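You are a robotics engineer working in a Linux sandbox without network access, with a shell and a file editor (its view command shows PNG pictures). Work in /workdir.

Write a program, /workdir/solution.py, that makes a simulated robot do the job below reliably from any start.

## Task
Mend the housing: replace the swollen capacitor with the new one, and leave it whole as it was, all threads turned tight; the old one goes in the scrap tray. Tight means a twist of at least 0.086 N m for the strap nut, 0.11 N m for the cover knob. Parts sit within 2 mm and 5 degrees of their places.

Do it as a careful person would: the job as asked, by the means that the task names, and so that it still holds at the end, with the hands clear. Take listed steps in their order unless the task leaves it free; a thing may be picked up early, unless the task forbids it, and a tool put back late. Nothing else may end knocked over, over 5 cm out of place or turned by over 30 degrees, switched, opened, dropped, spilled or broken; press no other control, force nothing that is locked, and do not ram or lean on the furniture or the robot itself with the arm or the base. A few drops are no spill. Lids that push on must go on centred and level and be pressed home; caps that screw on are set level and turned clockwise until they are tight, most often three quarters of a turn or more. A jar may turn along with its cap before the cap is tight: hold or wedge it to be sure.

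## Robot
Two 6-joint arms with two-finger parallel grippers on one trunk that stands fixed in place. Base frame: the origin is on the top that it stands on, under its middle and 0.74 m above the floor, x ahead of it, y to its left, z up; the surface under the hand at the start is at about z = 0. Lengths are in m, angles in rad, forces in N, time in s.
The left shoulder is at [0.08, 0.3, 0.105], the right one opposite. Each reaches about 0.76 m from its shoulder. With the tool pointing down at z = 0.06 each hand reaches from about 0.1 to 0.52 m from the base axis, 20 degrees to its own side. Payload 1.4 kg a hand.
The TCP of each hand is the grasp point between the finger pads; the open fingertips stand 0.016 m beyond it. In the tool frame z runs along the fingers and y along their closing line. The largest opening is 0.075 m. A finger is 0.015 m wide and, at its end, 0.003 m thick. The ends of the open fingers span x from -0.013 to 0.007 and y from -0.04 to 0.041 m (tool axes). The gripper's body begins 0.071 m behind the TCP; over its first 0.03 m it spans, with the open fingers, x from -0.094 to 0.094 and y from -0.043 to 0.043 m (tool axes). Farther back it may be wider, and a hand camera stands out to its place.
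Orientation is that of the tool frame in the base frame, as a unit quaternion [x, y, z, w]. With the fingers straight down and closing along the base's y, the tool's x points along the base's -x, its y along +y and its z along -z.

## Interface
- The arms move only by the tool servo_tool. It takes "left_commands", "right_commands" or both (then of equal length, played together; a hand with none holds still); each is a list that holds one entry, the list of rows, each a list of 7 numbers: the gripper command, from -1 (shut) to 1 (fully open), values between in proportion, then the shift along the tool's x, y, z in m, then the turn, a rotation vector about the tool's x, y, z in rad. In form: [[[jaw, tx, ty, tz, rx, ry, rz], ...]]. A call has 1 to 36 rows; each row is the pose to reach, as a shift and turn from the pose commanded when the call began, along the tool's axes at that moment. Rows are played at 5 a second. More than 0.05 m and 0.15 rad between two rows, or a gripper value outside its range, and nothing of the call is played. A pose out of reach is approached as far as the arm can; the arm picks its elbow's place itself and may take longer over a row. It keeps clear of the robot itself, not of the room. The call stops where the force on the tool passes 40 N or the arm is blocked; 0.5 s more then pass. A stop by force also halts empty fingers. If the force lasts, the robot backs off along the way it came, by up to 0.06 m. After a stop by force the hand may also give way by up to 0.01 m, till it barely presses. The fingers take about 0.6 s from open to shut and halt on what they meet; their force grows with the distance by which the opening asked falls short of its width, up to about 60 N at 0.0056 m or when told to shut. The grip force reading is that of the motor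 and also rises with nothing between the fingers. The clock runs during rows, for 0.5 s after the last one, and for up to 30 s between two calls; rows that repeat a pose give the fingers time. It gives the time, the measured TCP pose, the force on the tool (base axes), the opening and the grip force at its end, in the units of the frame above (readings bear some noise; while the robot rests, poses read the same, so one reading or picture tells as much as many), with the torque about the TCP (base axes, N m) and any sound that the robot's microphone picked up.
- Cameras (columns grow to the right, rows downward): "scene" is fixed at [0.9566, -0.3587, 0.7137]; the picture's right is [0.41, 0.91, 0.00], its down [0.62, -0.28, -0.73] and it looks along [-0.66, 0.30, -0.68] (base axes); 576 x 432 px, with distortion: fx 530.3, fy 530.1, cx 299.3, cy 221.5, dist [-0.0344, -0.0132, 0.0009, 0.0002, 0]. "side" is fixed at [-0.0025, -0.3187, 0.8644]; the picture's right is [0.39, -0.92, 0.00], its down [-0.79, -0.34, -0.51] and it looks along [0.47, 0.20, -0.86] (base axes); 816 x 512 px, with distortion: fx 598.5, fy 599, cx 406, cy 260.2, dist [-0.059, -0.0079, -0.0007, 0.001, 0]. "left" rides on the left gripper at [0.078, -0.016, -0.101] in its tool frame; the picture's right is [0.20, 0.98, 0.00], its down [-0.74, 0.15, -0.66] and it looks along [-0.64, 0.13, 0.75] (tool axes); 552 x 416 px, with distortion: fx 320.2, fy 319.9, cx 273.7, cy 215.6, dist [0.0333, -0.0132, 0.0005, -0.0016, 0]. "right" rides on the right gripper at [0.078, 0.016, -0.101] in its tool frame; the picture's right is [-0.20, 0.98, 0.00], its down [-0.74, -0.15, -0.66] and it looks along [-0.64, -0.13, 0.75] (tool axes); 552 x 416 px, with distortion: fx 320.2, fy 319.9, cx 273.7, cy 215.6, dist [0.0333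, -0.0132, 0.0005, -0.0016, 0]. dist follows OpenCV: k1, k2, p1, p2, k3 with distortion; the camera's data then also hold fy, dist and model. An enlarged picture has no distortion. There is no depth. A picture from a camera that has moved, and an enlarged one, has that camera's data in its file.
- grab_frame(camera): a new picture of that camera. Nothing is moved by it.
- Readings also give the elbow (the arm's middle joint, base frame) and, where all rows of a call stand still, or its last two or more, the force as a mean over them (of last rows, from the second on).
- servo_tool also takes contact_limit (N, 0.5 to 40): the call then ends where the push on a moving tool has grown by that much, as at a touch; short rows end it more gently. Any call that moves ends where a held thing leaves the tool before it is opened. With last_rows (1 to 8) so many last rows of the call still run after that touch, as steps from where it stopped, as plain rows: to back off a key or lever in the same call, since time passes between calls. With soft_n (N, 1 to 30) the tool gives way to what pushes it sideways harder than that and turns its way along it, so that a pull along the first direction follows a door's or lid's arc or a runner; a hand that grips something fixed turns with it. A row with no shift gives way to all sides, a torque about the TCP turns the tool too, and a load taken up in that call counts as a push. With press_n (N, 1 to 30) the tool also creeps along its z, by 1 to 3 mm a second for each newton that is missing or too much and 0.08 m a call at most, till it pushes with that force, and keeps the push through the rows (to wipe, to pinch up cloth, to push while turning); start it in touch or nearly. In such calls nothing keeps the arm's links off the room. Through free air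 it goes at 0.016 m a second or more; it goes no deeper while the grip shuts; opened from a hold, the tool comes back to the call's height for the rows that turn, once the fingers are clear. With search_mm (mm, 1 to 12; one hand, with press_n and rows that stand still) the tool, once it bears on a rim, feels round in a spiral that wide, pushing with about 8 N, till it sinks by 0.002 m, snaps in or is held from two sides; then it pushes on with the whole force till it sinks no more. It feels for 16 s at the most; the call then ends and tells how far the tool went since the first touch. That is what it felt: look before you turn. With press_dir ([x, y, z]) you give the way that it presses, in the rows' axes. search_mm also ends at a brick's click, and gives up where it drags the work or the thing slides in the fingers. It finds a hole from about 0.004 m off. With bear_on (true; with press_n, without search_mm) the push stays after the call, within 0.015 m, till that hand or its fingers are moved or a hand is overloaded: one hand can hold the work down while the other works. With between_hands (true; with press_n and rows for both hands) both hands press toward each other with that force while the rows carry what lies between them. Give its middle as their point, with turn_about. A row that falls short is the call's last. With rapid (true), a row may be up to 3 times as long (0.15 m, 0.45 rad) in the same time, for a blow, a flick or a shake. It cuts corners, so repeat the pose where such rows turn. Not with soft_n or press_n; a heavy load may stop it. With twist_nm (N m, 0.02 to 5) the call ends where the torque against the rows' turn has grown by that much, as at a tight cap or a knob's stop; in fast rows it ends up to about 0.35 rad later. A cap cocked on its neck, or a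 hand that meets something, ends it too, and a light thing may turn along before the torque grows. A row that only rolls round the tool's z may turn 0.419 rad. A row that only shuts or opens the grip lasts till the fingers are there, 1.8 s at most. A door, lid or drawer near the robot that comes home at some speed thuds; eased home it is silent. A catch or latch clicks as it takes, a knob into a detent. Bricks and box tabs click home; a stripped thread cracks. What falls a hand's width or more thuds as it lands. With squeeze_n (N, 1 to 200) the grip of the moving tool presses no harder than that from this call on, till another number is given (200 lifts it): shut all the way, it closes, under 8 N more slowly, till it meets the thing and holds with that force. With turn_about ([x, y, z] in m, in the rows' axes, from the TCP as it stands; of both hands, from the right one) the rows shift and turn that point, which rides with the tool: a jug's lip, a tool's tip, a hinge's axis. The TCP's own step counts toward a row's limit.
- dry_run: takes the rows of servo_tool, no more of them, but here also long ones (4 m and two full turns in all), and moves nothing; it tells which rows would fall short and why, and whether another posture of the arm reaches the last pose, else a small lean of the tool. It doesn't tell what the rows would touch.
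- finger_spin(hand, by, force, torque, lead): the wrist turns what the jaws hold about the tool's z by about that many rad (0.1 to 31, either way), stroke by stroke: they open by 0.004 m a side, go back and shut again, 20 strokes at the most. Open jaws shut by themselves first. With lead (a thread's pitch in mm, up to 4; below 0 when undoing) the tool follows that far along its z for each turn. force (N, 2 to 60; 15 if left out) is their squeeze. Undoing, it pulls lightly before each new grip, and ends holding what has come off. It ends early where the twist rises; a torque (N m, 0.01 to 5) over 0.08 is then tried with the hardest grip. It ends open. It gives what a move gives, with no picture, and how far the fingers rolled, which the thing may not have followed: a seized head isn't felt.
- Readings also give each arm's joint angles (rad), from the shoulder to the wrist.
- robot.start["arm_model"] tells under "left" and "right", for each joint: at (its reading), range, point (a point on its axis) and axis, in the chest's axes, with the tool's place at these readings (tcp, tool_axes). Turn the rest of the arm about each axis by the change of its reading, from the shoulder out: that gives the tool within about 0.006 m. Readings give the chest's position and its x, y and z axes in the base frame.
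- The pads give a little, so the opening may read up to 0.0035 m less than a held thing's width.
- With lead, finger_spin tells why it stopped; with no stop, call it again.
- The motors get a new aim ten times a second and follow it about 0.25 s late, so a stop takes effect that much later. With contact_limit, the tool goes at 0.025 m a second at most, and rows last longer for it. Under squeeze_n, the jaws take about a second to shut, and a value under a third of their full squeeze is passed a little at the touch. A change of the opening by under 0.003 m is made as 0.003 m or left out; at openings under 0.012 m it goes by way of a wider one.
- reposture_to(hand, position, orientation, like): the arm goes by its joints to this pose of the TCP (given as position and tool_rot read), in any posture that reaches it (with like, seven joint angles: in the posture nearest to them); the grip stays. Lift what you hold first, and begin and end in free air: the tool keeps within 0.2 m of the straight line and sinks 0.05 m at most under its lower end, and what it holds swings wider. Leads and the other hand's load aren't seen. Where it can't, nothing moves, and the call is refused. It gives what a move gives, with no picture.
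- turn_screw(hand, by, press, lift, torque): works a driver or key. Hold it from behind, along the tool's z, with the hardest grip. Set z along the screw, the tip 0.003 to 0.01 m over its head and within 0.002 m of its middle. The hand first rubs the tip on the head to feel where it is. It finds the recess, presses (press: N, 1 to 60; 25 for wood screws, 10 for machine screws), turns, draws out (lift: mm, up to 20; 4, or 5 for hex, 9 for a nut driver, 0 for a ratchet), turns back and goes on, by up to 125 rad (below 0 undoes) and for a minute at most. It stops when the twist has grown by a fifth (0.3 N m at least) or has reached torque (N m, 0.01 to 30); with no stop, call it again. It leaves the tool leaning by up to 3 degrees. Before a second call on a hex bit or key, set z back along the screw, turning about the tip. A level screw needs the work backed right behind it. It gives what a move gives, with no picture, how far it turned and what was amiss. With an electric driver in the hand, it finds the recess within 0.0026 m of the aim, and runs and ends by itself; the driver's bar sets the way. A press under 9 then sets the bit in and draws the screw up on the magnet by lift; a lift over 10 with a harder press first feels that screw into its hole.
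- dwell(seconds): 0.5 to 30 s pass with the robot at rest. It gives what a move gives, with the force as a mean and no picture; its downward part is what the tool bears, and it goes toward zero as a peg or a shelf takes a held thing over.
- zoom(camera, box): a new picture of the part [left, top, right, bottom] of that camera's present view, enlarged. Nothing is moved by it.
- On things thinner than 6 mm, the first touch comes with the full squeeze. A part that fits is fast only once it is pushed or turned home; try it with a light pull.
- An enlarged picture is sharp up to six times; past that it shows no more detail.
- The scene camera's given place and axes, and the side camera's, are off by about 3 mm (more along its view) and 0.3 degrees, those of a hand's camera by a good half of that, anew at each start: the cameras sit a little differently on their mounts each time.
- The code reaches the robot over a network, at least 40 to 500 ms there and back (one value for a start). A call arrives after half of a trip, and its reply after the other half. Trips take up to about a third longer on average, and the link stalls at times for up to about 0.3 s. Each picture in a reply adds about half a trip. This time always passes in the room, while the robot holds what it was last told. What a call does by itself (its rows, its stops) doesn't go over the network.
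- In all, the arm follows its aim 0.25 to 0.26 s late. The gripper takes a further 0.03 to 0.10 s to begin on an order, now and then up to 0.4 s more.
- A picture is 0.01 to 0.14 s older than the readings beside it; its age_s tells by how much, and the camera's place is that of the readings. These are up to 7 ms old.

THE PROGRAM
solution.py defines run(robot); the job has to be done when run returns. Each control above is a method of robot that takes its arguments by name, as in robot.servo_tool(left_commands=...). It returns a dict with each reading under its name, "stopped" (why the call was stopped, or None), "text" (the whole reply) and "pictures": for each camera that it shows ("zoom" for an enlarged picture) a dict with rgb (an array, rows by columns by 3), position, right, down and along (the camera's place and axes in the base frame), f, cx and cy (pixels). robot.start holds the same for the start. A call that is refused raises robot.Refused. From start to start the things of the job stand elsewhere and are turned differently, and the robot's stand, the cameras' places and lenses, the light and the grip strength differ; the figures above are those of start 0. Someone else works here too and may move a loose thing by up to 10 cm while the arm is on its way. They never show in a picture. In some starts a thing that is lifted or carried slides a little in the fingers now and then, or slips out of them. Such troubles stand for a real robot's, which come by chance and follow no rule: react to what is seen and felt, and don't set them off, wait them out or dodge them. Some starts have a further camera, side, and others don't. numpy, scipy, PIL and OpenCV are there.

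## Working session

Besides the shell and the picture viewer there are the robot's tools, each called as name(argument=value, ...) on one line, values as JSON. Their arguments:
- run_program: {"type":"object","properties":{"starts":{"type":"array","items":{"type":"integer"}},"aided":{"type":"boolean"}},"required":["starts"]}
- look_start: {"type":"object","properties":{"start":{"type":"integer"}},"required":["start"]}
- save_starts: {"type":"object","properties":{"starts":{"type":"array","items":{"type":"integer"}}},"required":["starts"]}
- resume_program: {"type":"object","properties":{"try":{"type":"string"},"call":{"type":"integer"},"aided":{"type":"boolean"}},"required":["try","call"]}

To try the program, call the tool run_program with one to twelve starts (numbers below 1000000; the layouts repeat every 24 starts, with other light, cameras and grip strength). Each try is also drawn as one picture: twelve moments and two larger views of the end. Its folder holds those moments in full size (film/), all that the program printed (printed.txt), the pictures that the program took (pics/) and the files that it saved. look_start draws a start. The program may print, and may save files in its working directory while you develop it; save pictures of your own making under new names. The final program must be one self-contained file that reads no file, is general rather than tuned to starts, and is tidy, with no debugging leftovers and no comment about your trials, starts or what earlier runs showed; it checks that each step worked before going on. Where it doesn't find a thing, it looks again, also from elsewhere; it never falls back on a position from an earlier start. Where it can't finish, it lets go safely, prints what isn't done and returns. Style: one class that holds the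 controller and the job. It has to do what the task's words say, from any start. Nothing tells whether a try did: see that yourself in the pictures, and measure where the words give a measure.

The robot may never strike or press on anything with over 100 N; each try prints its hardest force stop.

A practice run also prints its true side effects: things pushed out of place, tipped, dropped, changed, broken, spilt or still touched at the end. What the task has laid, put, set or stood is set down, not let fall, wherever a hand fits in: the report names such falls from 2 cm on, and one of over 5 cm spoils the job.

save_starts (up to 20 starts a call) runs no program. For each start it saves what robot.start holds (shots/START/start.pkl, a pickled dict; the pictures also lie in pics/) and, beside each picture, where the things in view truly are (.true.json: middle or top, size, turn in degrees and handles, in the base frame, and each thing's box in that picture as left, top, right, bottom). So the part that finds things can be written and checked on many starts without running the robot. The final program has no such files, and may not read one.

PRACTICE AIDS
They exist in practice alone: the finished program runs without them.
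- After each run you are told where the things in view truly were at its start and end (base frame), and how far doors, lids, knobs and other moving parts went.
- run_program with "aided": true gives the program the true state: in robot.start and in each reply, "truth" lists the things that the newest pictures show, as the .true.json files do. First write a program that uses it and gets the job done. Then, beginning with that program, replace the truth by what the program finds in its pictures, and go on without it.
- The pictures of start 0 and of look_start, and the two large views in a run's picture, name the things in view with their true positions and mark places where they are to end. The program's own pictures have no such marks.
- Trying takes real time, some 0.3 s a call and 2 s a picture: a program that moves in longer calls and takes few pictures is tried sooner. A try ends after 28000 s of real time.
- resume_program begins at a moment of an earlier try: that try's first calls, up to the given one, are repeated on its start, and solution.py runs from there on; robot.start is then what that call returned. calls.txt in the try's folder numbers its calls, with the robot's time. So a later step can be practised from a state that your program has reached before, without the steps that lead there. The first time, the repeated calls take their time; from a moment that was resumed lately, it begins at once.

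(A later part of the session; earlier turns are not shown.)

```bash
cd /workdir; cat src/h_skills.py
```

```text
    # -------------------------------------------------------------- taking and leaving things

    def grasp(self, thing, width):
        """Shut the fingers on a thing and check that it is there; a thing that lies tumbled may be caught askew."""
        place, size = self.place(thing), thing.kind.size
        self.set_jaw(squeeze_n=thing.kind.squeeze)
        thing.square = abs(self.gap() - width) < 0.002 + 0.04 * width
        if not (thing.square or not self.standing(thing) and 0.8 * size.min() < self.gap() < np.linalg.norm(size)):
            self.missed(thing, width)
        local = inverse(self.tool()) @ place
        thing.width, thing.local = self.gap(), squared(thing.kind, local) if thing.square else local
        thing.holder, self.held = "hand", thing

    def missed(self, thing, width):
        """Draw back from a thing that the fingers did not get hold of."""
        self.set_jaw(min(WIDE, max(self.gap(), width) + 0.007))
        if thing.holder == "housing":
            self.rise(HOVER)
            self.sight_seated(thing)
        else:
            thing.sure = False
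            self.draw_back(self.backing(self.tool()))
        raise Mishap(f"the fingers missed the {thing.name}")

    def release(self, holder, place, opening):
        self.slide(self.tool())
        self.held.holder, self.held.local, self.held, self.barred = holder, place, None, []
        self.set_jaw(opening)

    def lose(self, thing):
        """Note that a thing has fallen from where it was."""
        thing.local, thing.holder, thing.sure, thing.fallen = flattened(self.place(thing)), "table", False, True
        self.held = None

    def pick(self, thing, goal, width, opening):
        """Pick a thing up from the table, following it with the camera on the way down."""
        self.set_jaw(opening)
        self.travel(shifted(goal, self.backing(goal)))
        for share, reach in ((0.45, 0.014), (0.0, 0.006)):
            before = self.place(thing)
            if not self.sight(thing, reach) and thing.doubts < 2:
                thing.sure, thing.doubts = False, thing.doubts + 1
                raise Mishap(f"the {thing.name} is not where it was")
            middle, turn = carry(before, thing.kind.middle), difference(self.place(thing), before)[3:]
            if np.linalg.norm(turn * (1, 1, 0.6)) > 0.25:
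                raise Mishap(f"the {thing.name} lies otherwise than it seemed")
            goal = shifted(about(middle, turn[2]) @ goal, self.middle(thing) - middle)
            aim = self.within_reach(goal)
            self.slide(shifted(aim, share * self.backing(aim)), 0.008)
        self.settle(aim, 0.7 * MM)
        thing.doubts = 0
        if self.off(aim) > 0.006 or not self.standing(thing):
            self.barred.append(self.joints())
        if self.off(aim) > 0.006:
            self.missed(thing, width)
        self.grasp(thing, width)
        self.barred = []
        self.draw_back(self.within_reach(shifted(self.tool(), self.backing(aim)))[:3, 3] - self.tool()[:3, 3])

    def set_down(self, plan, floor=0.0):
        """Lower the held thing until it bears on the floor, in the first pose that the plan gives for its grip, and let go."""
        thing = self.held
        opening = max(thing.width + 0.012, thing.kind.opening)
        goal = self.approach(plan(inverse(thing.local), opening), self.backing)
        if goal is None:
            raise Mishap(f"there is no place to leave the {thing.name}")
        before = thing.local
        seen = self.sight_held()
        if np.linalg.norm(difference(thing.local, before)[3:]) > 2 * DEG and (goal @ before)[2, 2] > 0.99:
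            goal = self.approach([*islice(plan(inverse(thing.local), opening), 1), goal], self.backing)
        goal = shifted(goal, (floor - carry(goal @ thing.local, thing.kind.skin)[:, 2].min()) * EZ)
        self.slide(shifted(goal, 0.012 * EZ), 0.015)
        heights = (self.press(goal, depth, 0.004) + depth for depth in (0.004, 0.009, 0.014))
        if not any(height > 0.0025 for height in heights) or self.tool()[2, 3] > goal[2, 3] + 0.01:
            self.bare &= np.linalg.norm((self.cells - goal[:3, 3])[:, :2], axis=1) > 0.05
            self.barred.append(self.joints())
            self.draw_back(self.backing(goal))
            raise Mishap(f"the {thing.name} did not come to rest on the table")
        place = self.place(thing)
        if seen and place[2, 2] > np.cos(thing.kind.tilts[-1] + 0.14):
            place = shifted(flattened(place), carry(place, thing.kind.skin)[:, 2].min() * EZ)
        self.release("table", place, opening)
        thing.sure = seen
        self.draw_back(self.backing(goal))

    def park(self):
        """Leave the held thing upright on the table, if possible where the camera will see it as the hand comes back."""
        thing = self.held
        spots, solids = self.spots(thing, self.middle(thing)), self.obstacles(thing)

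        def plan(grip, opening):
            for goal in self.landings(thing, grip, EZ, spots[:20], opening):
                if self.unscreened(goal, carry(goal @ inverse(grip), thing.kind.middle), solids):
                    yield goal
            yield from self.standings(thing, grip, spots, opening)
            yield from self.landings(thing, grip, -grip[:3, 2], spots, opening)

        self.set_down(plan)

    def standing(self, thing):
        return thing.local[2, 2] > 0.9999

    def first_grip(self, thing):
        """The best way to pick up a thing as it lies, with nothing else between the fingers."""
        solids, others, grips = self.obstacles(), self.obstacles(thing), self.rough_grips(thing)
        uprights = [(place, size) for place, size in others if place[2, 3] > 0.02]
        floor = min(0.0, carry(self.place(thing), thing.kind.skin)[:, 2].min()) + 2.5 * MM
        for margin, elbow in ((2 * MM, 0.4), (MM, 0.0)):
            for goal, width, opening in grips:
                if (self.access(goal, self.backing(goal), opening, solids, margin, floor, elbow)
                        and clearance(carry(goal, self.hand_points(width)), others) > -MM
                        and all(clearance(carry(goal, self.hand_points(share * width)), uprights) > 0 for share in (0, 0.5))):
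                    return goal, width, opening
        if self.barred:
            self.barred = []
            return self.first_grip(thing)
        raise Unfinished(f"the {thing.name} lies where the hand cannot take it")

    def fitting_grip(self, thing):
        """A pose in which the hand can take a standing part so as to fit it, and the turn that it will have on its seat; or None."""
        place, kind, solids = self.place(thing), thing.kind, self.obstacles(thing)
        leans = self.turning_range(thing)[:1] if kind.pitch else None
        goals = [goal for goal in self.holds(thing, place, leans)
                 if self.access(goal, self.backing(goal), kind.opening, solids, 2 * MM, place[2, 3] + 2 * MM, 0.4)]
        goals.sort(key=lambda goal: not self.unscreened(goal, self.middle(thing), solids))
        return next(((goal, turn) for turn, goal in product((0, np.pi) if kind.period else ROLLS, goals) if kind.pitch
                     or self.fits_seat(thing, self.home(thing) @ upright(CENTRE, turn) @ inverse(place) @ goal)), None)

    def righting(self, thing):
        """A plan for leaving a thing upright where the hand can take it again, or else lying so that it can be stood up."""
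        spots, solids, kind = self.spots(thing, self.housing()[:3, 3]), self.obstacles(thing), thing.kind
        up = self.place(thing)[2, :3]
        back = (up if abs(up[2]) < 0.7 else -thing.local[2, :3]) * (1, 1, 0)
        sides = sorted((EX, -EX, EY, -EY), key=lambda axis: -axis @ back)[:2] if kind.period else [unit(back)]

        def plan(grip, opening):
            for goal in self.standings(thing, grip, spots, opening, 0.006) if thing.square or len(kind.tilts) > 1 else ():
                holds = self.holds(thing, flattened(goal @ inverse(grip)), (0.2,))
                if any(abs(wrap(facing(hold) - self.outward(hold[:3, 3]))) < 1.75
                       and self.access(hold, self.backing(hold), kind.opening, solids, 0.008) for hold in holds):
                    yield goal
            for side, room, tilt in product(sides, (0.02, 0.008, None), (0, 0.15, 0.3)):
                for goal in self.landings(thing, grip, unit(side - tilt * grip[:3, 2]), spots, opening):
                    place = goal @ inverse(grip)
                    steep = tip_at(carry(place, kind.middle) + 0.008 * EZ, heading(-place[:3, 2]), 51 * DEG)
                    handy = abs(wrap(facing(steep) - self.outward(steep[:3, 3]))) < 1.1
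                    if room is None or handy and self.access(steep, self.backing(steep), opening, solids, room):
                        yield goal
            yield from self.landings(thing, grip, -grip[:3, 2], spots, opening)
        return plan

    def stand_up(self, thing, handy):
        """See to it that a thing stands upright where handy finds a use for it, and give what that finds."""
        for _ in range(8):
            if not self.held:
                if not thing.sure:
                    self.locate(thing)
                if thing.kind is NUT and thing.fallen and self.standing(thing):
                    self.check_face(thing)
                if self.standing(thing) and (found := handy(thing)):
                    return found
                self.pick(thing, *self.first_grip(thing))
                self.sight_held()
            self.set_down(self.righting(thing))
            thing.sure = thing.sure and self.sight(thing)
        raise Mishap(f"the {thing.name} does not stay upright")

    def fetch(self, thing):
        """Pick a part up from the table in a grip with which it can be fitted."""
        goal, thing.turn = self.stand_up(thing, self.fitting_grip)
        self.pick(thing, goal, thing.kind.width, thing.kind.opening + 0.004)

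    # -------------------------------------------------------------- working in the housing

    def reach_into(self, thing, aim):
        """Bring the open fingers round a part of the housing, never pushing on where they land on something; aim gives their pose."""
        self.set_jaw(thing.kind.opening)
        self.travel(shifted(aim(), HOVER * EZ))
        for _ in range(4):
            self.check_housing()
            self.slide(shifted(aim(), 0.014 * EZ), 0.01)
            self.settle(shifted(aim(), 0.014 * EZ), 0.7 * MM, 2)
            if self.press(aim(), 0, 0.005) < 0.003:
                return self.settle(aim(), tries=2)
            self.rise(HOVER - 0.005)
        raise Mishap(f"the fingers do not get round the {thing.name}")

    def draw_out(self, thing):
        """Lift the held part straight off its seat, pulling harder step by step if it sticks."""
        start = self.tool()
        clear = self.home(thing)[2, 3] + thing.kind.entry + 0.008 - self.place(thing)[2, 3]
        for pull, pace in ((0.012, 0.003), (0.017, 0.05), (0.022, 0.05), (0.027, 0.05)):
            self.slide(self.within_reach(shifted(start, pull * EZ)), pace, bound=True)
            if self.tool()[2, 3] > start[2, 3] + 0.007:
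                return self.rise(max(start[2, 3] + clear - self.tool()[2, 3], 0.003))
        self.slide(start, bound=True)
        self.release("housing", thing.seat, thing.kind.opening)
        raise Mishap(f"the {thing.name} does not come off")

    def lift_off(self, thing):
        goal = next((goal for goal in self.holds(thing, self.home(thing)) if self.fits_seat(thing, goal)), None)
        if goal is None:
            raise Unfinished(f"the hand cannot get at the {thing.name}")
        grip = inverse(self.housing()) @ goal
        self.reach_into(thing, lambda: self.housing() @ grip)
        self.grasp(thing, thing.kind.width)
        self.draw_out(thing)

    def stroke(self, thing, grip, start, end, rise, pull=0.0, arch=0.0, step=0.27, **options):
        """Turn the hand round a thread from one yaw to another, holding its part at grip and following its rise."""
        axis, count = self.place_on_thread(thing), int(abs(end - start) / step) + 1
        steps = [(share, arch * min(1, 4 * share, 4 - 4 * share)) for share in np.linspace(0, 1, count + 1)[1:]]
        steps += [(1, pull / 2), (1, pull)] if pull else []
        poses = [upright(axis + (share * rise + extra) * EZ, start + share * (end - start)) @ grip for share, extra in steps]
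        return self.follow(poses, **({"rapid": True} if step > 0.14 else {}), **options)

    def regrip(self, thing, grip, yaw, look):
        """Bring the open fingers round a nut or the knob at this yaw, for the next stroke."""
        def aim():
            return upright(self.place_on_thread(thing), yaw) @ grip

        if self.off(upright(self.place_on_thread(thing), self.hand_yaw()) @ grip) < 0.008:
            self.stroke(thing, grip, self.hand_yaw(), yaw, 0, arch=0.004, jaw=jaw_for(thing.kind.opening))
            if self.off(aim()) < 0.004:
                if look:
                    self.check_housing()
                self.settle(aim(), MM, 1)
                if self.off(aim()) < 0.003:
                    return
            self.rise(HOVER)
        self.reach_into(thing, aim)

    def place_on_thread(self, thing):
        return self.home(thing)[:3, 3] + thing.raised * EZ

    def unscrew(self, thing):
        """Turn a nut or the knob until it comes off in the fingers."""
        kind = thing.kind
        lean, first, last = self.turning_range(thing)
        grip, rise = tip_at(kind.hold * EZ, 0, lean), kind.pitch * (last - first) / (2 * np.pi)
        for count in range(int(3 * kind.rest / rise)):
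            self.regrip(thing, grip, first, count % 4 == 1)
            pull = 0.006 * (thing.raised + rise > 0.55 * kind.rest)
            self.stroke(thing, grip, first, last, rise, pull, jaw=-1.0, bound=True, squeeze_n=kind.squeeze)
            if self.gap() < 0.7 * kind.width:
                self.missed(thing, kind.width)
            thing.raised = min(thing.raised + rise, kind.rest)
            if pull and self.tool()[2, 3] > self.place_on_thread(thing)[2] + grip[2, 3] + 0.6 * pull:
                thing.holder, thing.local, thing.width, thing.square, self.held = "hand", inverse(grip), self.gap(), True, thing
                return self.draw_out(thing)
        raise Unfinished(f"the {thing.name} does not come loose")

    def take_off(self, thing):
        if thing.holder == "housing":
            (self.unscrew if thing.kind.pitch else self.lift_off)(thing)
        if thing.holder == "hand":
            self.park()
        if not (self.closed() or self.yaw_known):
            self.study_housing()

    def scrap(self, thing):
        """Pull the old capacitor and set it down in the tray."""
        tray = self.things["tray"]
        if thing.holder == "housing":
            self.lift_off(thing)
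        elif thing.holder == "table":
            self.locate(thing)
            if self.in_tray(thing):
< truncated lines 270-301 >
...():
                    break
                if view and not self.sight_housing(view=view):
                    self.check_housing()
            goal = aim() @ inverse(thing.local)
            if count:
                thing.misses += 1
                goal = shifted(goal, PROBES[thing.misses % len(PROBES)] * (1.1 * MM if kind is CAPACITOR else 1.5 * MM))
            if self.straight(goal) is None:
                break
            self.slide(shifted(goal, over - 0.003 * EZ), 0.005)
            self.settle(shifted(goal, over - 0.003 * EZ), 0.35 * MM)
            if rests(goal):
                return
            self.slide(shifted(self.tool(), (goal[2, 3] - self.tool()[2, 3]) * EZ + over), 0.008, bound=True)
        self.park()
        if kind is NUT and thing.fallen and self.standing(thing):
            thing.local = overturned(NUT, thing.local)
        raise Mishap(f"the {thing.name} does not go onto its seat")

    def press(self, goal, depth, pace=0.003):
        """Push down to this depth under goal, and give the height over goal at which the hand comes to rest."""
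        self.slide(shifted(goal, -depth * EZ), pace, bound=True)
        return self.tool()[2, 3] - goal[2, 3]

    def plug_in(self, goal):
        """Press the capacitor into its socket; tells whether it has snapped in or holds against a light pull."""
        self.sounds = ""
        height = self.press(goal, 0.007)
        if height > CAPACITOR.entry + 0.4 * MM or height > CAPACITOR.entry - MM and self.press(goal, 0.013) > height - MM:
            return False
        if self.press(goal, 0.022) < 2.5 * MM and "snap" in self.sounds:
            return True
        return self.press(goal, 0.03) < 2.5 * MM and ("snap" in self.sounds or self.press(goal, -0.007) < 0.003)

    def hang_on(self, goal):
        """Lower the strap over its studs; tells whether it lies on the pillars."""
        return self.press(goal, -0.007) < STRAP.entry - 2.2 * MM and self.press(goal, 0.003) < 1.8 * MM

    def close(self, goal):
        """Lower the cover over the post, and rock it about the post in a spiral until its skirt finds the rim; tells whether it did."""
        if self.press(goal, -0.03, 0.01) > 0.034 or self.press(goal, -0.014, 0.005) > 0.018:
            return False
        boss, light = carry(self.home(self.held), COVER.hold * EZ), shifted(goal, MM * EZ)
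        self.press(light, 0)
        for turns in np.split(np.sqrt(np.arange(1, 85) * 7.0), 6):
            if self.tool()[2, 3] < goal[2, 3] + 3.2 * MM:
                break
            self.follow([pose(boss, rot(0.13 * DEG * turn * level(turn))) @ pose(-boss) @ light for turn in turns], bound=True)
        return self.press(goal, 0.003) < 2.8 * MM

    def fit(self, thing):
        """Put the held capacitor, strap or cover in its place."""
        rests = self.plug_in if thing.kind is CAPACITOR else self.hang_on if thing.kind is STRAP else self.close
        self.seat(thing, lambda: self.home(thing) @ upright(CENTRE, thing.turn), rests)
        self.release("housing", thing.seat, thing.kind.opening)

    def start_thread(self, thing):
        """Set the held nut or knob on its thread and turn it until the thread holds it."""
        kind = thing.kind
        _, first, last = self.turning_range(thing)

        def aim():
            return upright(self.home(thing)[:3, 3], last - facing(inverse(thing.local)))

        def rests(goal):
            height = self.press(shifted(goal, kind.rest * EZ), 0.003)
            if height > 0.003:
                return False
            thing.raised = kind.rest + height
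            start = self.hand_yaw()
            grip = inverse(upright(self.place_on_thread(thing), start)) @ self.tool()
            thing.holder, thing.local, held, self.held = "housing", thing.seat, thing.local, None
            self.stroke(thing, shifted(grip, -0.002 * EZ), start, first, 0, 0.009, bound=True)
            thing.holder, thing.local, self.held = "hand", held, thing
            if self.tool()[2, 3] < (self.place_on_thread(thing) + grip[:3, 3])[2] + 0.0035:
                return True
            self.slide(shifted(self.tool(), 0.005 * EZ))
            self.stroke(thing, shifted(grip, 0.012 * EZ), first, last, 0)
            return False

        self.seat(thing, aim, rests)
        thing.raised = kind.rest - kind.pitch * (last - first) / (2 * np.pi)
        self.release("housing", thing.seat, kind.opening)

    def resists(self, thing, grip, yaw, squeeze):
        """Turn a thread on from this yaw in short steps until it bears its full twist; tells whether it does."""
        self.set_jaw(squeeze_n=squeeze)
        if self.gap() < 0.7 * thing.kind.width:
            self.missed(thing, thing.kind.width)
        for start in yaw - 0.12 * np.arange(9):
            self.stroke(thing, grip, start, start - 0.12, 0, step=0.1, bound=True)
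            if -self.value("wrist_torque") @ self.tool()[:3, 2] > thing.kind.twist:
                return True
        return False

    def tighten(self, thing):
        """Turn a nut or the knob down until a twist stops the hand, and then on until it is felt to be tight."""
        kind = thing.kind
        lean, first, last = self.turning_range(thing)
        grip, hard, stopped = tip_at(kind.hold * EZ, 0, lean), 0, None
        for count in range(int(3 * kind.rest / kind.pitch * 2 * np.pi / (last - first))):
            self.regrip(thing, grip, last, count % 4 == 1)
            squeeze = 40 if hard < 5 else 60
            if stopped:
                if self.resists(thing, grip, last, squeeze):
                    return self.set_jaw(kind.opening)
                stopped = None
            else:
                drop = min(thing.raised, kind.pitch * (last - first) / (2 * np.pi))
                loose = thing.raised - drop > 0.8 * kind.pitch
                options = dict(squeeze_n=kind.squeeze) if loose else dict(squeeze_n=squeeze, step=0.135, twist_nm=0.7 * kind.twist)
                stopped = self.stroke(thing, grip, last, first, -drop, jaw=-1.0, bound=True, **options) or hard > 6
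                if self.gap() < 0.7 * kind.width:
                    self.missed(thing, kind.width)
            thing.raised = max(0.0, thing.raised - kind.pitch * (last - self.hand_yaw()) / (2 * np.pi))
            hard += not thing.raised
        raise Unfinished(f"the {thing.name} does not get tight")

    def put_on(self, thing):
        """Fit a part, and take it off again for another try if it is seen not to sit right."""
        if thing.holder != "housing":
            self.fetch(thing)
            (self.start_thread if thing.kind.pitch else self.fit)(thing)
        if thing.kind.pitch:
            self.tighten(thing)
        self.rise(HOVER)
        height, tilt = self.sight_seated(thing)
        if height > 2.5 * MM or tilt > 5 * DEG:
            thing.raised = min(max(height, 0.0), thing.kind.rest)
            self.take_off(thing)
            raise Mishap(f"the {thing.name} did not sit right")
        self.reserved.pop(thing.name, None)

    # -------------------------------------------------------------- the whole job

    def lookouts(self):
        """High poses of the hand from which its camera overlooks the table."""
        base = self.arm.points[0] * (1, 1, 0)
        inward = -np.sign(base[1])
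        goals = (self.steepest(base + 0.28 * level(inward * turn) + 0.4 * EZ, roll) for turn in (0.0, 0.9, -0.9, 1.7) for roll in (1.8, -1.8))
        return (goal for goal in goals if goal is not None)

    def take_stock(self):
        """Find the things, moving the arms out of the way and looking from the hands where some are hidden."""
        views = self.room_views()
        missing = self.survey(views)
        near = self.middle(self.things["housing"]) if "housing" in self.things else CENTRE
        for self.arm in sorted(self.arms.values(), key=lambda arm: self.reach(near, arm)):
            for goal in self.lookouts() if missing else ():
                self.travel(goal)
                missing = self.survey(self.room_views()) and self.survey([self.look()])
                if not missing:
                    break
        if set(missing) - {"leaflet"}:
            raise Unfinished(f"not found: {', '.join(missing)}")
        self.map_table(views)

    def choose_arm(self):
        """Take the arm that reaches everything best, and put the other out of its way."""
        points = np.array([self.middle(self.things[name]) for name in ("housing", "tray", "new capacitor")])
        arm, idle = sorted(self.arms.values(), key=lambda arm: (self.reach(points, arm) * (1.55, 1.03, 1)).max())
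        hand = self.read_pose(idle)[:3, 3]
        if np.linalg.norm((points - hand)[:, :2], axis=1).min() < 0.27 and self.reach(points, idle).min() < 0.33:
            self.arm = idle
            turn = max(np.linspace(-1.6, 1.6, 9), key=lambda turn: np.linalg.norm(points - idle.points[0] - 0.25 * level(turn), axis=1).min())
            self.travel(self.steepest(idle.points[0] * (1, 1, 0) + 0.25 * level(turn) + 0.32 * EZ))
        self.arm = arm
        housing = self.things["housing"]
        arm.guess[SITE] = arm.fix[SITE] = (*housing.local[:2, 3], 0)
        housing.holder, housing.local = "housing", np.eye(4)
        for name, (kind, seat) in PARTS.items():
            self.things.setdefault(name, new_thing(name, kind, "housing", pose(seat))).seat = pose(seat)

    def study_housing(self):
        """Look at the housing from several sides, which shows how the arm's readings err."""
        found, camera_known = 0, self.arm.lens_shift.any()
        self.set_jaw(WIDE)
        for rolls in ((0, 0.4, -0.4), (1.2, 0.8, 0.4), (-1.2, -0.8, -0.4), (0, 0.4, -0.4)):
            point = self.housing()[:3, 3] + (0.06 if found < 3 else 0.045) * EZ
            goal = next((goal for roll in rolls for goal in self.vantages(point, 0.1, [roll])), None)
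            if goal is not None:
                self.travel(goal)
                camera_known = camera_known or self.find_camera()
                found += self.sight_housing(0.03 if found < 2 else 0.01)
        if found < 2:
            self.things["housing"].sure = False
            raise Mishap("the housing is not where it was")

    def find_housing(self):
        """Find the housing again after it has been moved."""
        self.withdraw()
        self.scan_housing(self.room_views())
        if self.held:
            self.park()
        self.set_jaw(WIDE)
        self.approach(self.vantages(self.housing()[:3, 3] + 0.06 * EZ, 0.15))
        self.scan_housing([self.look()])
        self.things["housing"].sure = True
        self.study_housing()

    def recoil(self):
        """Let go of what is fixed, and lift the hand clear of where it was at work."""
        if not self.held and self.arm.jaw < 0 and self.gap() > (self.arm.jaw + 1) * WIDE / 2 + 0.003:
            self.set_jaw(self.gap() + 0.007)
        if self.tool()[2, 3] < 0.125:
            self.rise(HOVER)

    def attempt(self, step, *arguments):
        """Do a step, and do it again after a mishap."""
        for count in range(12):
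            try:
                if count:
                    self.recoil()
                if "housing" in self.things and not self.things["housing"].sure:
                    self.find_housing()
                return step(*arguments)
            except Mishap as mishap:
                print(f"Trying again: {mishap}.")
                reason = mishap
        raise Unfinished(reason)

    def reserve(self):
        """Keep room for the hand at the tray and for the cover on the table."""
        old, cover = self.things["old capacitor"], self.things["cover"]
        goal = next(self.binning(old)(tip_at(CAPACITOR.hold * EZ, np.pi / 2, 0.1), 0.05), None)
        if goal is not None:
            self.reserved[old.name] = carry(goal, self.hand_points(0.05)), []
        for spot in self.spots(cover, self.housing()[:3, 3])[:1]:
            self.reserved[cover.name] = np.zeros((0, 3)), self.solids(cover, pose(spot))

    def withdraw(self):
        """Take the hand up and away from everything."""
        base = self.arm.points[0] * (1, 1, 0)
        self.travel(self.steepest(base + 0.25 * level(self.outward(self.tool()[:3, 3])) + 0.22 * EZ))

    def find_spare(self, thing):
        """Find the new capacitor, and make sure of the board on or beside which it lies."""
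        self.locate(thing)
        board = self.things.get("board") or new_thing("board", BOARD, sure=False)
        for count in range(2):
            if board.sure or count and self.approach(self.vantages(self.middle(board), 0.15)) is None:
                break
            view = self.look()
            feet = self.patches(board, view, self.middle(thing), 0.13)[:2]
            if not any(self.sight_flat(board, view, 0.04, foot) for foot in feet) and feet:
                if board.local is None or np.linalg.norm(self.middle(board) - feet[0]) > 0.05:
                    board.local = upright(feet[0])
            if board.local is None:
                break
            self.things["board"] = board

    def prepare(self):
        """Share out the room on the table, and stand the new capacitor ready."""
        new = self.things["new capacitor"]
        self.map_table(self.room_views())
        self.reserve()
        self.stand_up(new, lambda thing: self.reach(self.middle(thing)) < 0.45)
        holds = self.holds(new, self.place(new), (0.1,))
        self.reserved[new.name] = np.vstack([carry(hold, self.hand_points(0.05)) for hold in holds]), []

    def steps(self):
        names = list(PARTS)[:5]
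        return ([("find the things", self.take_stock), ("choose an arm", self.choose_arm), ("measure the housing", self.study_housing),
                 ("find the new capacitor", self.find_spare, "new capacitor"), ("stand the new capacitor ready", self.prepare)]
                + [(f"take the {name} off", self.take_off, name) for name in names]
                + [("put the old capacitor in the tray", self.scrap, "old capacitor")]
                + [(f"fit the {name}", self.put_on, name) for name in ["new capacitor"] + names[::-1]] + [("clear the hands", self.withdraw)])

    def give_up(self):
        """Leave what is held, and take the hand away."""
        for step in [self.recoil, self.park] * 3 + [self.withdraw]:
            with suppress(Unfinished, Mishap, self.robot.Refused):
                if self.held or step != self.park:
                    step()

    def mend(self):
        steps = self.steps()
        for index, (_, step, *names) in enumerate(steps):
            try:
                self.attempt(step, *(self.things[name] for name in names))
            except (Unfinished, self.robot.Refused) as reason:
                self.give_up()
                print(f"Stopped: {reason}. Not done: {'; '.join(words for words, *_ in steps[index:])}.")
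                return
        print("The capacitor is replaced and the housing is closed and tight.")


def run(robot):
    Job(robot).mend()
```

```bash
cd /workdir; sed -n 268,303p src/h_skills.py; cat src/f_plan.py
```

```text
            self.locate(thing)
            if self.in_tray(thing):
                return
            self.pick(thing, *self.first_grip(thing))
        self.locate(tray)
        self.set_down(self.binning(thing), 0.004)
        self.reserved.pop(thing.name, None)

    def in_tray(self, thing):
        return (np.abs(carry(inverse(self.place(self.things["tray"])), self.middle(thing))[:2]) < (0.06, 0.05)).all()

    def binning(self, thing):
        """A plan for leaving a capacitor in the tray, as upright and as near its middle as the arm can."""
        tray = self.things["tray"]
        offsets = sorted(([x, y, 0.004] for x in np.linspace(-0.032, 0.032, 5) for y in np.linspace(-0.022, 0.022, 3)), key=np.linalg.norm)
        walls = self.solids(tray)[1:]

        def plan(grip, opening):
            for tilt in np.arange(0, 1.3, 0.15):
                up = np.cos(tilt) * EZ + np.sin(tilt) * unit(-grip[:3, 0] * (1, 1, 0))
                for goal in self.landings(thing, grip, up, carry(self.place(tray), offsets), opening, 0.006):
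                    if clearance(carry(goal @ inverse(grip), thing.kind.skin), walls) > 0.008:
                        yield goal
        return plan

    def seat(self, thing, aim, rests):
        """Lower the held part onto its seat, feeling round for it; aim gives the part's place, rests whether it has got there."""
        kind = thing.kind
        over = (kind.entry + 0.006) * EZ
        self.travel(shifted(aim() @ inverse(thing.local), over + 0.002 * EZ))
        for count in range(3 if kind is COVER else 7):
            if count % 2 == 0:
                view = self.look(self.place(thing)[:3, 3] * (1, 1, 0) + 0.05 * EZ, 0.075) if kind is not COVER else None
                if not self.sight_held():
                    break
                if view and not self.sight_housing(view=view):

    # -------------------------------------------------------------- planning moves

    def place(self, thing):
        frames = {"table": lambda: np.eye(4), "housing": self.housing, "hand": self.tool}
        return frames[thing.holder]() @ thing.local

    def middle(self, thing):
        return carry(self.place(thing), thing.kind.middle)

    def home(self, thing):
        return self.housing() @ thing.seat

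    def solids(self, thing, place=None):
        place = self.place(thing) if place is None else place
        return [(place @ local, size) for local, size in thing.kind.solids]

    def foot(self, arm):
        x, y, _ = arm.points[0] / MM
        return [brick(x, y, 80, 200, 0, 12), drum(x, y, 68, 0, 160)]

    def links(self, arm):
        return [(pose(point), np.array([LINK])) for point in link_points(chain(arm, self.joints(arm))[1])]

    def obstacles(self, ignored=None):
        """All that the working arm has to keep clear of; its own foot comes first."""
        idle = next(arm for arm in self.arms.values() if arm is not self.arm)
        hand = [(self.read_pose(idle) @ place, size) for place, size in (brick(-5, 0, 215, 140, -160, -35), brick(-20, 0, 85, 120, -35, 25))]
        mast = [(place, size + 0.015) for place, size in MAST]
        things = [thing for thing in self.things.values() if thing.holder != "hand" and thing is not ignored]
        return self.foot(self.arm) + self.foot(idle) + self.links(idle) + hand + mast + [solid for thing in things for solid in self.solids(thing)]

    def hand_points(self, opening):
        return self.arm.skin[:, :3] + self.arm.skin[:, 3:] * EY * opening / 2

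    def room(self, q, points, solids):
        """At this posture, how far these points of the hand and the arm's links stay from the solids and from the table."""
        tool, joints, _ = self.true_chain(q)
        points = carry(tool, points)
        return np.array([min(clearance(points, solids), clearance(link_points(joints), solids[2:], LINK + 0.03) - LINK), points[:, 2].min()])

    def access(self, goal, lift, opening, solids, margin, floor=2.5 * MM, elbow=0.0):
        """Whether the hand can come to goal in a straight line from this shift off it, with the elbow bent by at least this much."""
        points, need = self.hand_points(opening), (margin, floor)
        at_goal = carry(goal, points)
        q = self.joints_for(goal) if at_goal[:, 2].min() >= floor and clearance(at_goal, solids, margin) >= margin else None
        if q is None or q[2] < elbow:
            return False
        path = self.straight(shifted(goal, lift), 0.015, goal, q, 0.03)
        if path is None or any(np.abs(step - posture).max() < 0.2 for step in path for posture in self.barred):
            return False
        return all((self.room(step, points, solids) >= need).all() for step in [q] + path)

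    def within_reach(self, goal):
        """The goal, drawn in by the few millimetres that bring it and the way to it within the arm's reach."""
        options = (shifted(goal, -step * level(self.outward(goal[:3, 3]))) for step in np.arange(0, 0.011, 0.002))
        return next((option for option in options if self.straight(option, margin=0.02)), goal)

    def steepest(self, point, roll=0.0):
        """The most upright pose in which the hand comfortably reaches a point, or None."""
        out = self.outward(point)
        goals = (tool_down(point, out + roll, lean, out) for lean in np.arange(0, 1.5, 0.1))
        return next((goal for goal in goals if self.joints_for(goal, margin=0.06) is not None), None)

    def detours(self, q):
        """Postures that lie above this one or nearer to the arm's base."""
        tool = self.true_chain(q)[0]
        point, out = tool[:3, 3], self.outward(tool[:3, 3])
        roll, base, radius = np.clip(wrap(facing(tool) - out), -1.8, 1.8), self.arm.points[0] * (1, 1, 0), self.reach(point)
        places = [(radius, point[2] + 0.05, roll), (min(radius, 0.5), 0.16, roll), (min(radius, 0.45), 0.23, roll), (0.25, 0.2, roll),
                  (0.3, 0.3, roll), (0.28, 0.42, roll), (0.15, 0.17, roll), (0.15, 0.17, np.copysign(1.5, roll)), (0.14, 0.24, 0)]
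        goals = [self.steepest(base + distance * level(out) + height * EZ, turn) for distance, height, turn in places]
        goals += [shifted(tool, shift) for shift in (0.03 * EZ, 0.08 * EZ, 0.03 * EZ - 0.06 * level(out))]
        postures = [self.joints_for(goal) for goal in goals if goal is not None]
        return [posture for posture in postures if posture is not None]

    def route(self, goal, margin):
        """Joint readings along a way to this pose that keeps this margin from everything, or None."""
        start, end, solids, points = self.joints(), self.joints_for(goal, margin=0.01), self.obstacles(), self.hand_points(self.gap())
        if end is None:
            return None
        if self.held:
            points = np.vstack([points, carry(self.held.local, self.held.kind.skin)])
        ends = [(self.true_chain(q)[0][:3, 3], self.room(q, points, solids) - MM) for q in (start, end)]

        def free(q):
            tip = self.true_chain(q)[0][:3, 3]
            need = np.min([room + 0.25 * max(0, np.linalg.norm(tip - at) - 0.035) for at, room in ends] + [(margin, 0.025)], axis=0)
            return (self.room(q, points, solids) >= need).all()

        @cache
        def clear(a, b):
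            return all(map(free, np.linspace(nodes[a], nodes[b], 3 * len(self.sweep(nodes[a], nodes[b])) + 1)[1:]))

        nodes = np.array([start, end])
        if not clear(0, 1):
            nodes = np.array([start, end, *filter(free, self.detours(start) + self.detours(end))])
        lengths = np.linalg.norm((nodes[:, None] - nodes) * (1, 1, 1, 1, 1, 0.5), axis=2) + 0.05
        while (before := dijkstra(lengths, indices=0, return_predecessors=True)[1])[1] >= 0:
            legs = [(before[1], 1)]
            while legs[0][0]:
                legs.insert(0, (before[legs[0][0]], legs[0][0]))
            blocked = next((leg for leg in legs if not clear(*leg)), None)
            if blocked is None:
                return [q for a, b in legs for q in self.sweep(nodes[a], nodes[b]) + [nodes[b]]][:-1]
            lengths[blocked] = np.inf
        return None

    def travel(self, goal):
        if self.approach([goal]) is None:
            raise Mishap("there is no clear way for the arm")

    def approach(self, goals, off=None):
        """Go to the first of these poses to which there is a clear way, or to the shift off(pose) from it; gives that pose or None."""
        for margin, options in zip((0.016, 0.007), tee(islice(goals, 8))):
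            for goal in options:
                path = self.route(shifted(goal, off(goal)) if off else goal, margin)
                if path is not None:
                    self.play(path)
                    return goal
        return None

    def unscreened(self, goal, point, solids):
        """Whether the hand's camera, in this pose, has a clear view of a point past these solids."""
        return clearance(np.linspace(point, carry(goal, self.arm.mount[:3, 3]), 14)[2:], solids) > 0.012

    def vantages(self, point, distance, rolls=ROLLS):
        """Poses from which the hand's camera looks down on a point from beyond the fingertips, the best first."""
        out, solids, options = self.outward(point), self.obstacles(), []
        for roll in rolls:
            for lean in np.arange(0.0, 1.3, 0.12):
                goal = tool_down(point, out + roll, lean, out) @ pose((-0.005, 0, -distance))
                if self.access(goal, CENTRE, WIDE, solids, 0.02) and carry(goal, self.hand_points(WIDE))[:, 2].min() > 0.035:
                    steepness = unit((goal @ self.arm.mount)[:3, 3] - point)[2]
                    options.append((steepness - 0.06 * abs(roll) + 0.4 * self.unscreened(goal, point, solids), goal))
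                    break
        return [goal for _, goal in sorted(options, key=lambda option: -option[0])]

    def depth_within(self, region):
        """For each cell of the table, how far it lies inside a region of cells."""
        return cv2.distanceTransform(region.reshape(int(len(region) ** 0.5), -1).astype(np.uint8), cv2.DIST_L2, 5).ravel() * 0.005

    def workspace(self):
        """The cells of the table from which the hand can take things: in its reach, and not behind the mast."""
        base, span = self.arm.points[0] * (1, 1, 0), self.reach(self.cells)
        rays = self.cells - base
        nearest = base + (rays @ -base / (span ** 2 + 1e-9)).clip(0, 1)[:, None] * rays
        return (np.linalg.norm(nearest, axis=1) > 0.1) & (self.reach(self.cells * (1, -1, 1)) > 0.12) & (span > 0.1) & (span < 0.57)

    def spots(self, thing, near):
        """Bare places on the table where this thing can be left, the handiest first."""
        room = self.depth_within(self.bare)
        radius, span = np.linalg.norm(thing.kind.size[:2]) / 2 if thing.kind.period else thing.kind.size[0] / 2, self.reach(self.cells)
        usable = (room > radius + 0.012) & (span > 0.15) & (span < 0.5)
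        points, room, span = self.cells[usable], room[usable], span[usable]
        for solid in self.obstacles(thing) + [solid for name, (_, solids) in self.reserved.items() if name != thing.name for solid in solids]:
            room = np.min([room] + [distances(points + height * EZ, solid) for height in (0.002, 0.02, 0.07)], axis=0)
        room -= radius
        scores = 2 * room.clip(max=0.045) - np.linalg.norm(points - near * (1, 1, 0), axis=1) - 2 * (np.abs(span - 0.3) - 0.06).clip(0)
        scores += 1.5 * self.depth_within(self.workspace())[usable].clip(max=0.1)
        return points[peaks(points, np.where(room > 0.014, scores, -np.inf), 0.03, -np.inf, 40)] if len(points) else points

    def resting(self, thing, turn, spot):
        """The place in which the thing, turned this way, rests with its middle over a spot."""
        middle = turn @ thing.kind.middle
        return pose(spot - np.r_[middle[:2], (thing.kind.skin @ turn[2]).min()], turn)

    def landings(self, thing, grip, up, spots, opening, margin=0.008):
        """Poses in which the hand can leave a thing that it holds at grip on these spots, with its own direction up pointing up."""
        solids, hand = self.obstacles(thing), raising(up) @ grip[:3, :3]
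        keep_clear = [points for name, (points, _) in self.reserved.items() if name != thing.name and len(points)]
        for spot in spots:
            for roll in np.r_[ROLLS, 2.05, -2.05]:
                turn = rot(EZ * (self.outward(spot) + roll - facing(hand))) @ raising(up)
                place = self.resting(thing, turn, spot)
                if any(clearance(points, self.solids(thing, place)) < 0.012 for points in keep_clear):
                    break
                goal = place @ grip
                if self.access(goal, self.backing(goal), opening, solids, margin, 0):
                    yield goal

    def standings(self, thing, grip, spots, opening, margin=0.008):
        """Poses in which the hand can leave a thing so that it stands, leaning it as little as keeps the hand off the table."""
        for tilt in thing.kind.tilts:
            up = unit(EZ - np.tan(tilt) * unit(grip[:3, 2] * (1, 1, 0)))
            if -grip[:3, 2] @ up > np.cos(50 * DEG) and (carry(grip, self.hand_points(opening)) @ up).min() > (thing.kind.skin @ up).min():
                yield from self.landings(thing, grip, up, spots, opening, margin)

    def backing(self, goal):
        """The shift by which the hand draws back from a thing on the table."""
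        return 0.042 * unit(EZ - 0.6 * goal[:3, 2])

    def holds(self, thing, place, leans=None):
        """Poses in which the hand holds an upright thing as it has to for fitting it."""
        point = carry(place, thing.kind.hold * EZ)
        yaws = heading(place[:3, 1]) + np.array([0, np.pi]) if thing.kind.period else self.outward(point) + ROLLS
        return (tip_at(point, yaw, lean) for lean in leans or thing.kind.leans for yaw in yaws)

    def fits_seat(self, thing, goal, margin=0.2 * MM):
        """Whether the hand can bring the thing to its seat, or take it from there, in this pose."""
        kind = thing.kind
        return self.access(goal, (max(kind.entry + 0.008, HOVER) + kind.rest) * EZ, kind.opening, self.obstacles(thing), margin)

    def turning_range(self, thing):
        """The lean, and the first and last yaw, of the longest stroke round a thread that has room to spare at both its ends."""
        point = carry(self.home(thing), thing.kind.hold * EZ)
        yaws, best = self.outward(point) + np.linspace(-1.85, 1.85, 21), (0.5, None)
        for rank, lean in enumerate(thing.kind.leans):
            first = None
            for yaw in yaws:
                if self.fits_seat(thing, tip_at(point, yaw, lean), 3.5 * MM):
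                    first = yaw if first is None else first
                    best = max(best, (yaw - first - 0.3 * rank, (lean, first, yaw)), key=lambda entry: entry[0])
                elif not self.fits_seat(thing, tip_at(point, yaw, lean)):
                    first = None
            if best[0] > 3.4 - 0.3 * rank:
                break
        if best[1] is None:
            raise Unfinished(f"the hand has no room to turn the {thing.name}")
        return best[1]

    def rough_grips(self, thing):
        """Ways to pick up a thing as it lies: pose, width and opening, with those first that let the hand stand it up."""
        place, kind, middle = self.place(thing), thing.kind, self.middle(thing)
        point, down, options = carry(place, (kind.middle + kind.hold * EZ) / 2), -place[:3, 2], []
        if kind.period:
            widths = kind.width, kind.solids[-1][1][1], kind.size[2]
            axes = [(axis, width) for axis, width in zip(place[:3, :3].T, widths) if abs(axis[2]) < 0.5]
        elif abs(down[2]) > 0.8:
            axes = [(level(self.outward(point) + turn), kind.width) for turn in np.arange(4) * np.pi / 4]
        else:
            axes = [(unit(np.cross(EZ, down)), kind.width), (down, kind.size[2])]
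        skews, leans = np.array([0, 8, -8, 16, -16, 23, -23, 30, -30]) * DEG, np.array([0, 10, 20, 28, 34, 40, 45, 49, 51, 53, 56, 58]) * DEG
        for (axis, width), side, skew, lean in product(axes, (1, -1), skews, leans):
            yaw = heading(axis) + side * np.pi / 2 + skew
            hand = rot(-level(yaw) * side * np.arcsin(axis[2]) / 2) @ tool_down(CENTRE, yaw, lean)[:3, :3]
            slant = np.arccos(hand[:, 2] @ down)
            cost = abs(slant - 39 * DEG) if slant < 42 * DEG else 0.5 + 0.3 * lean + 0.3 * (level(yaw) @ down < -0.7)
            cost = {1: abs(lean - 0.8), -1: abs(lean - 0.2)}.get(int(down[2] / 0.8), cost) + 2 * abs(skew)
            for rise, short in product((0.003, 0.006, 0.009), (0.0, 0.007)):
                tip = (middle if abs(axis @ down) > 0.8 else point) + rise * EZ - short * level(yaw)
                options.append((cost + 30 * rise + 80 * short, pose(tip - 0.009 * hand[:, 2], hand), width, min(WIDE, width + 0.016 + 0.025 * abs(skew))))
        return [option[1:] for option in sorted(options, key=lambda option: option[0])]
```

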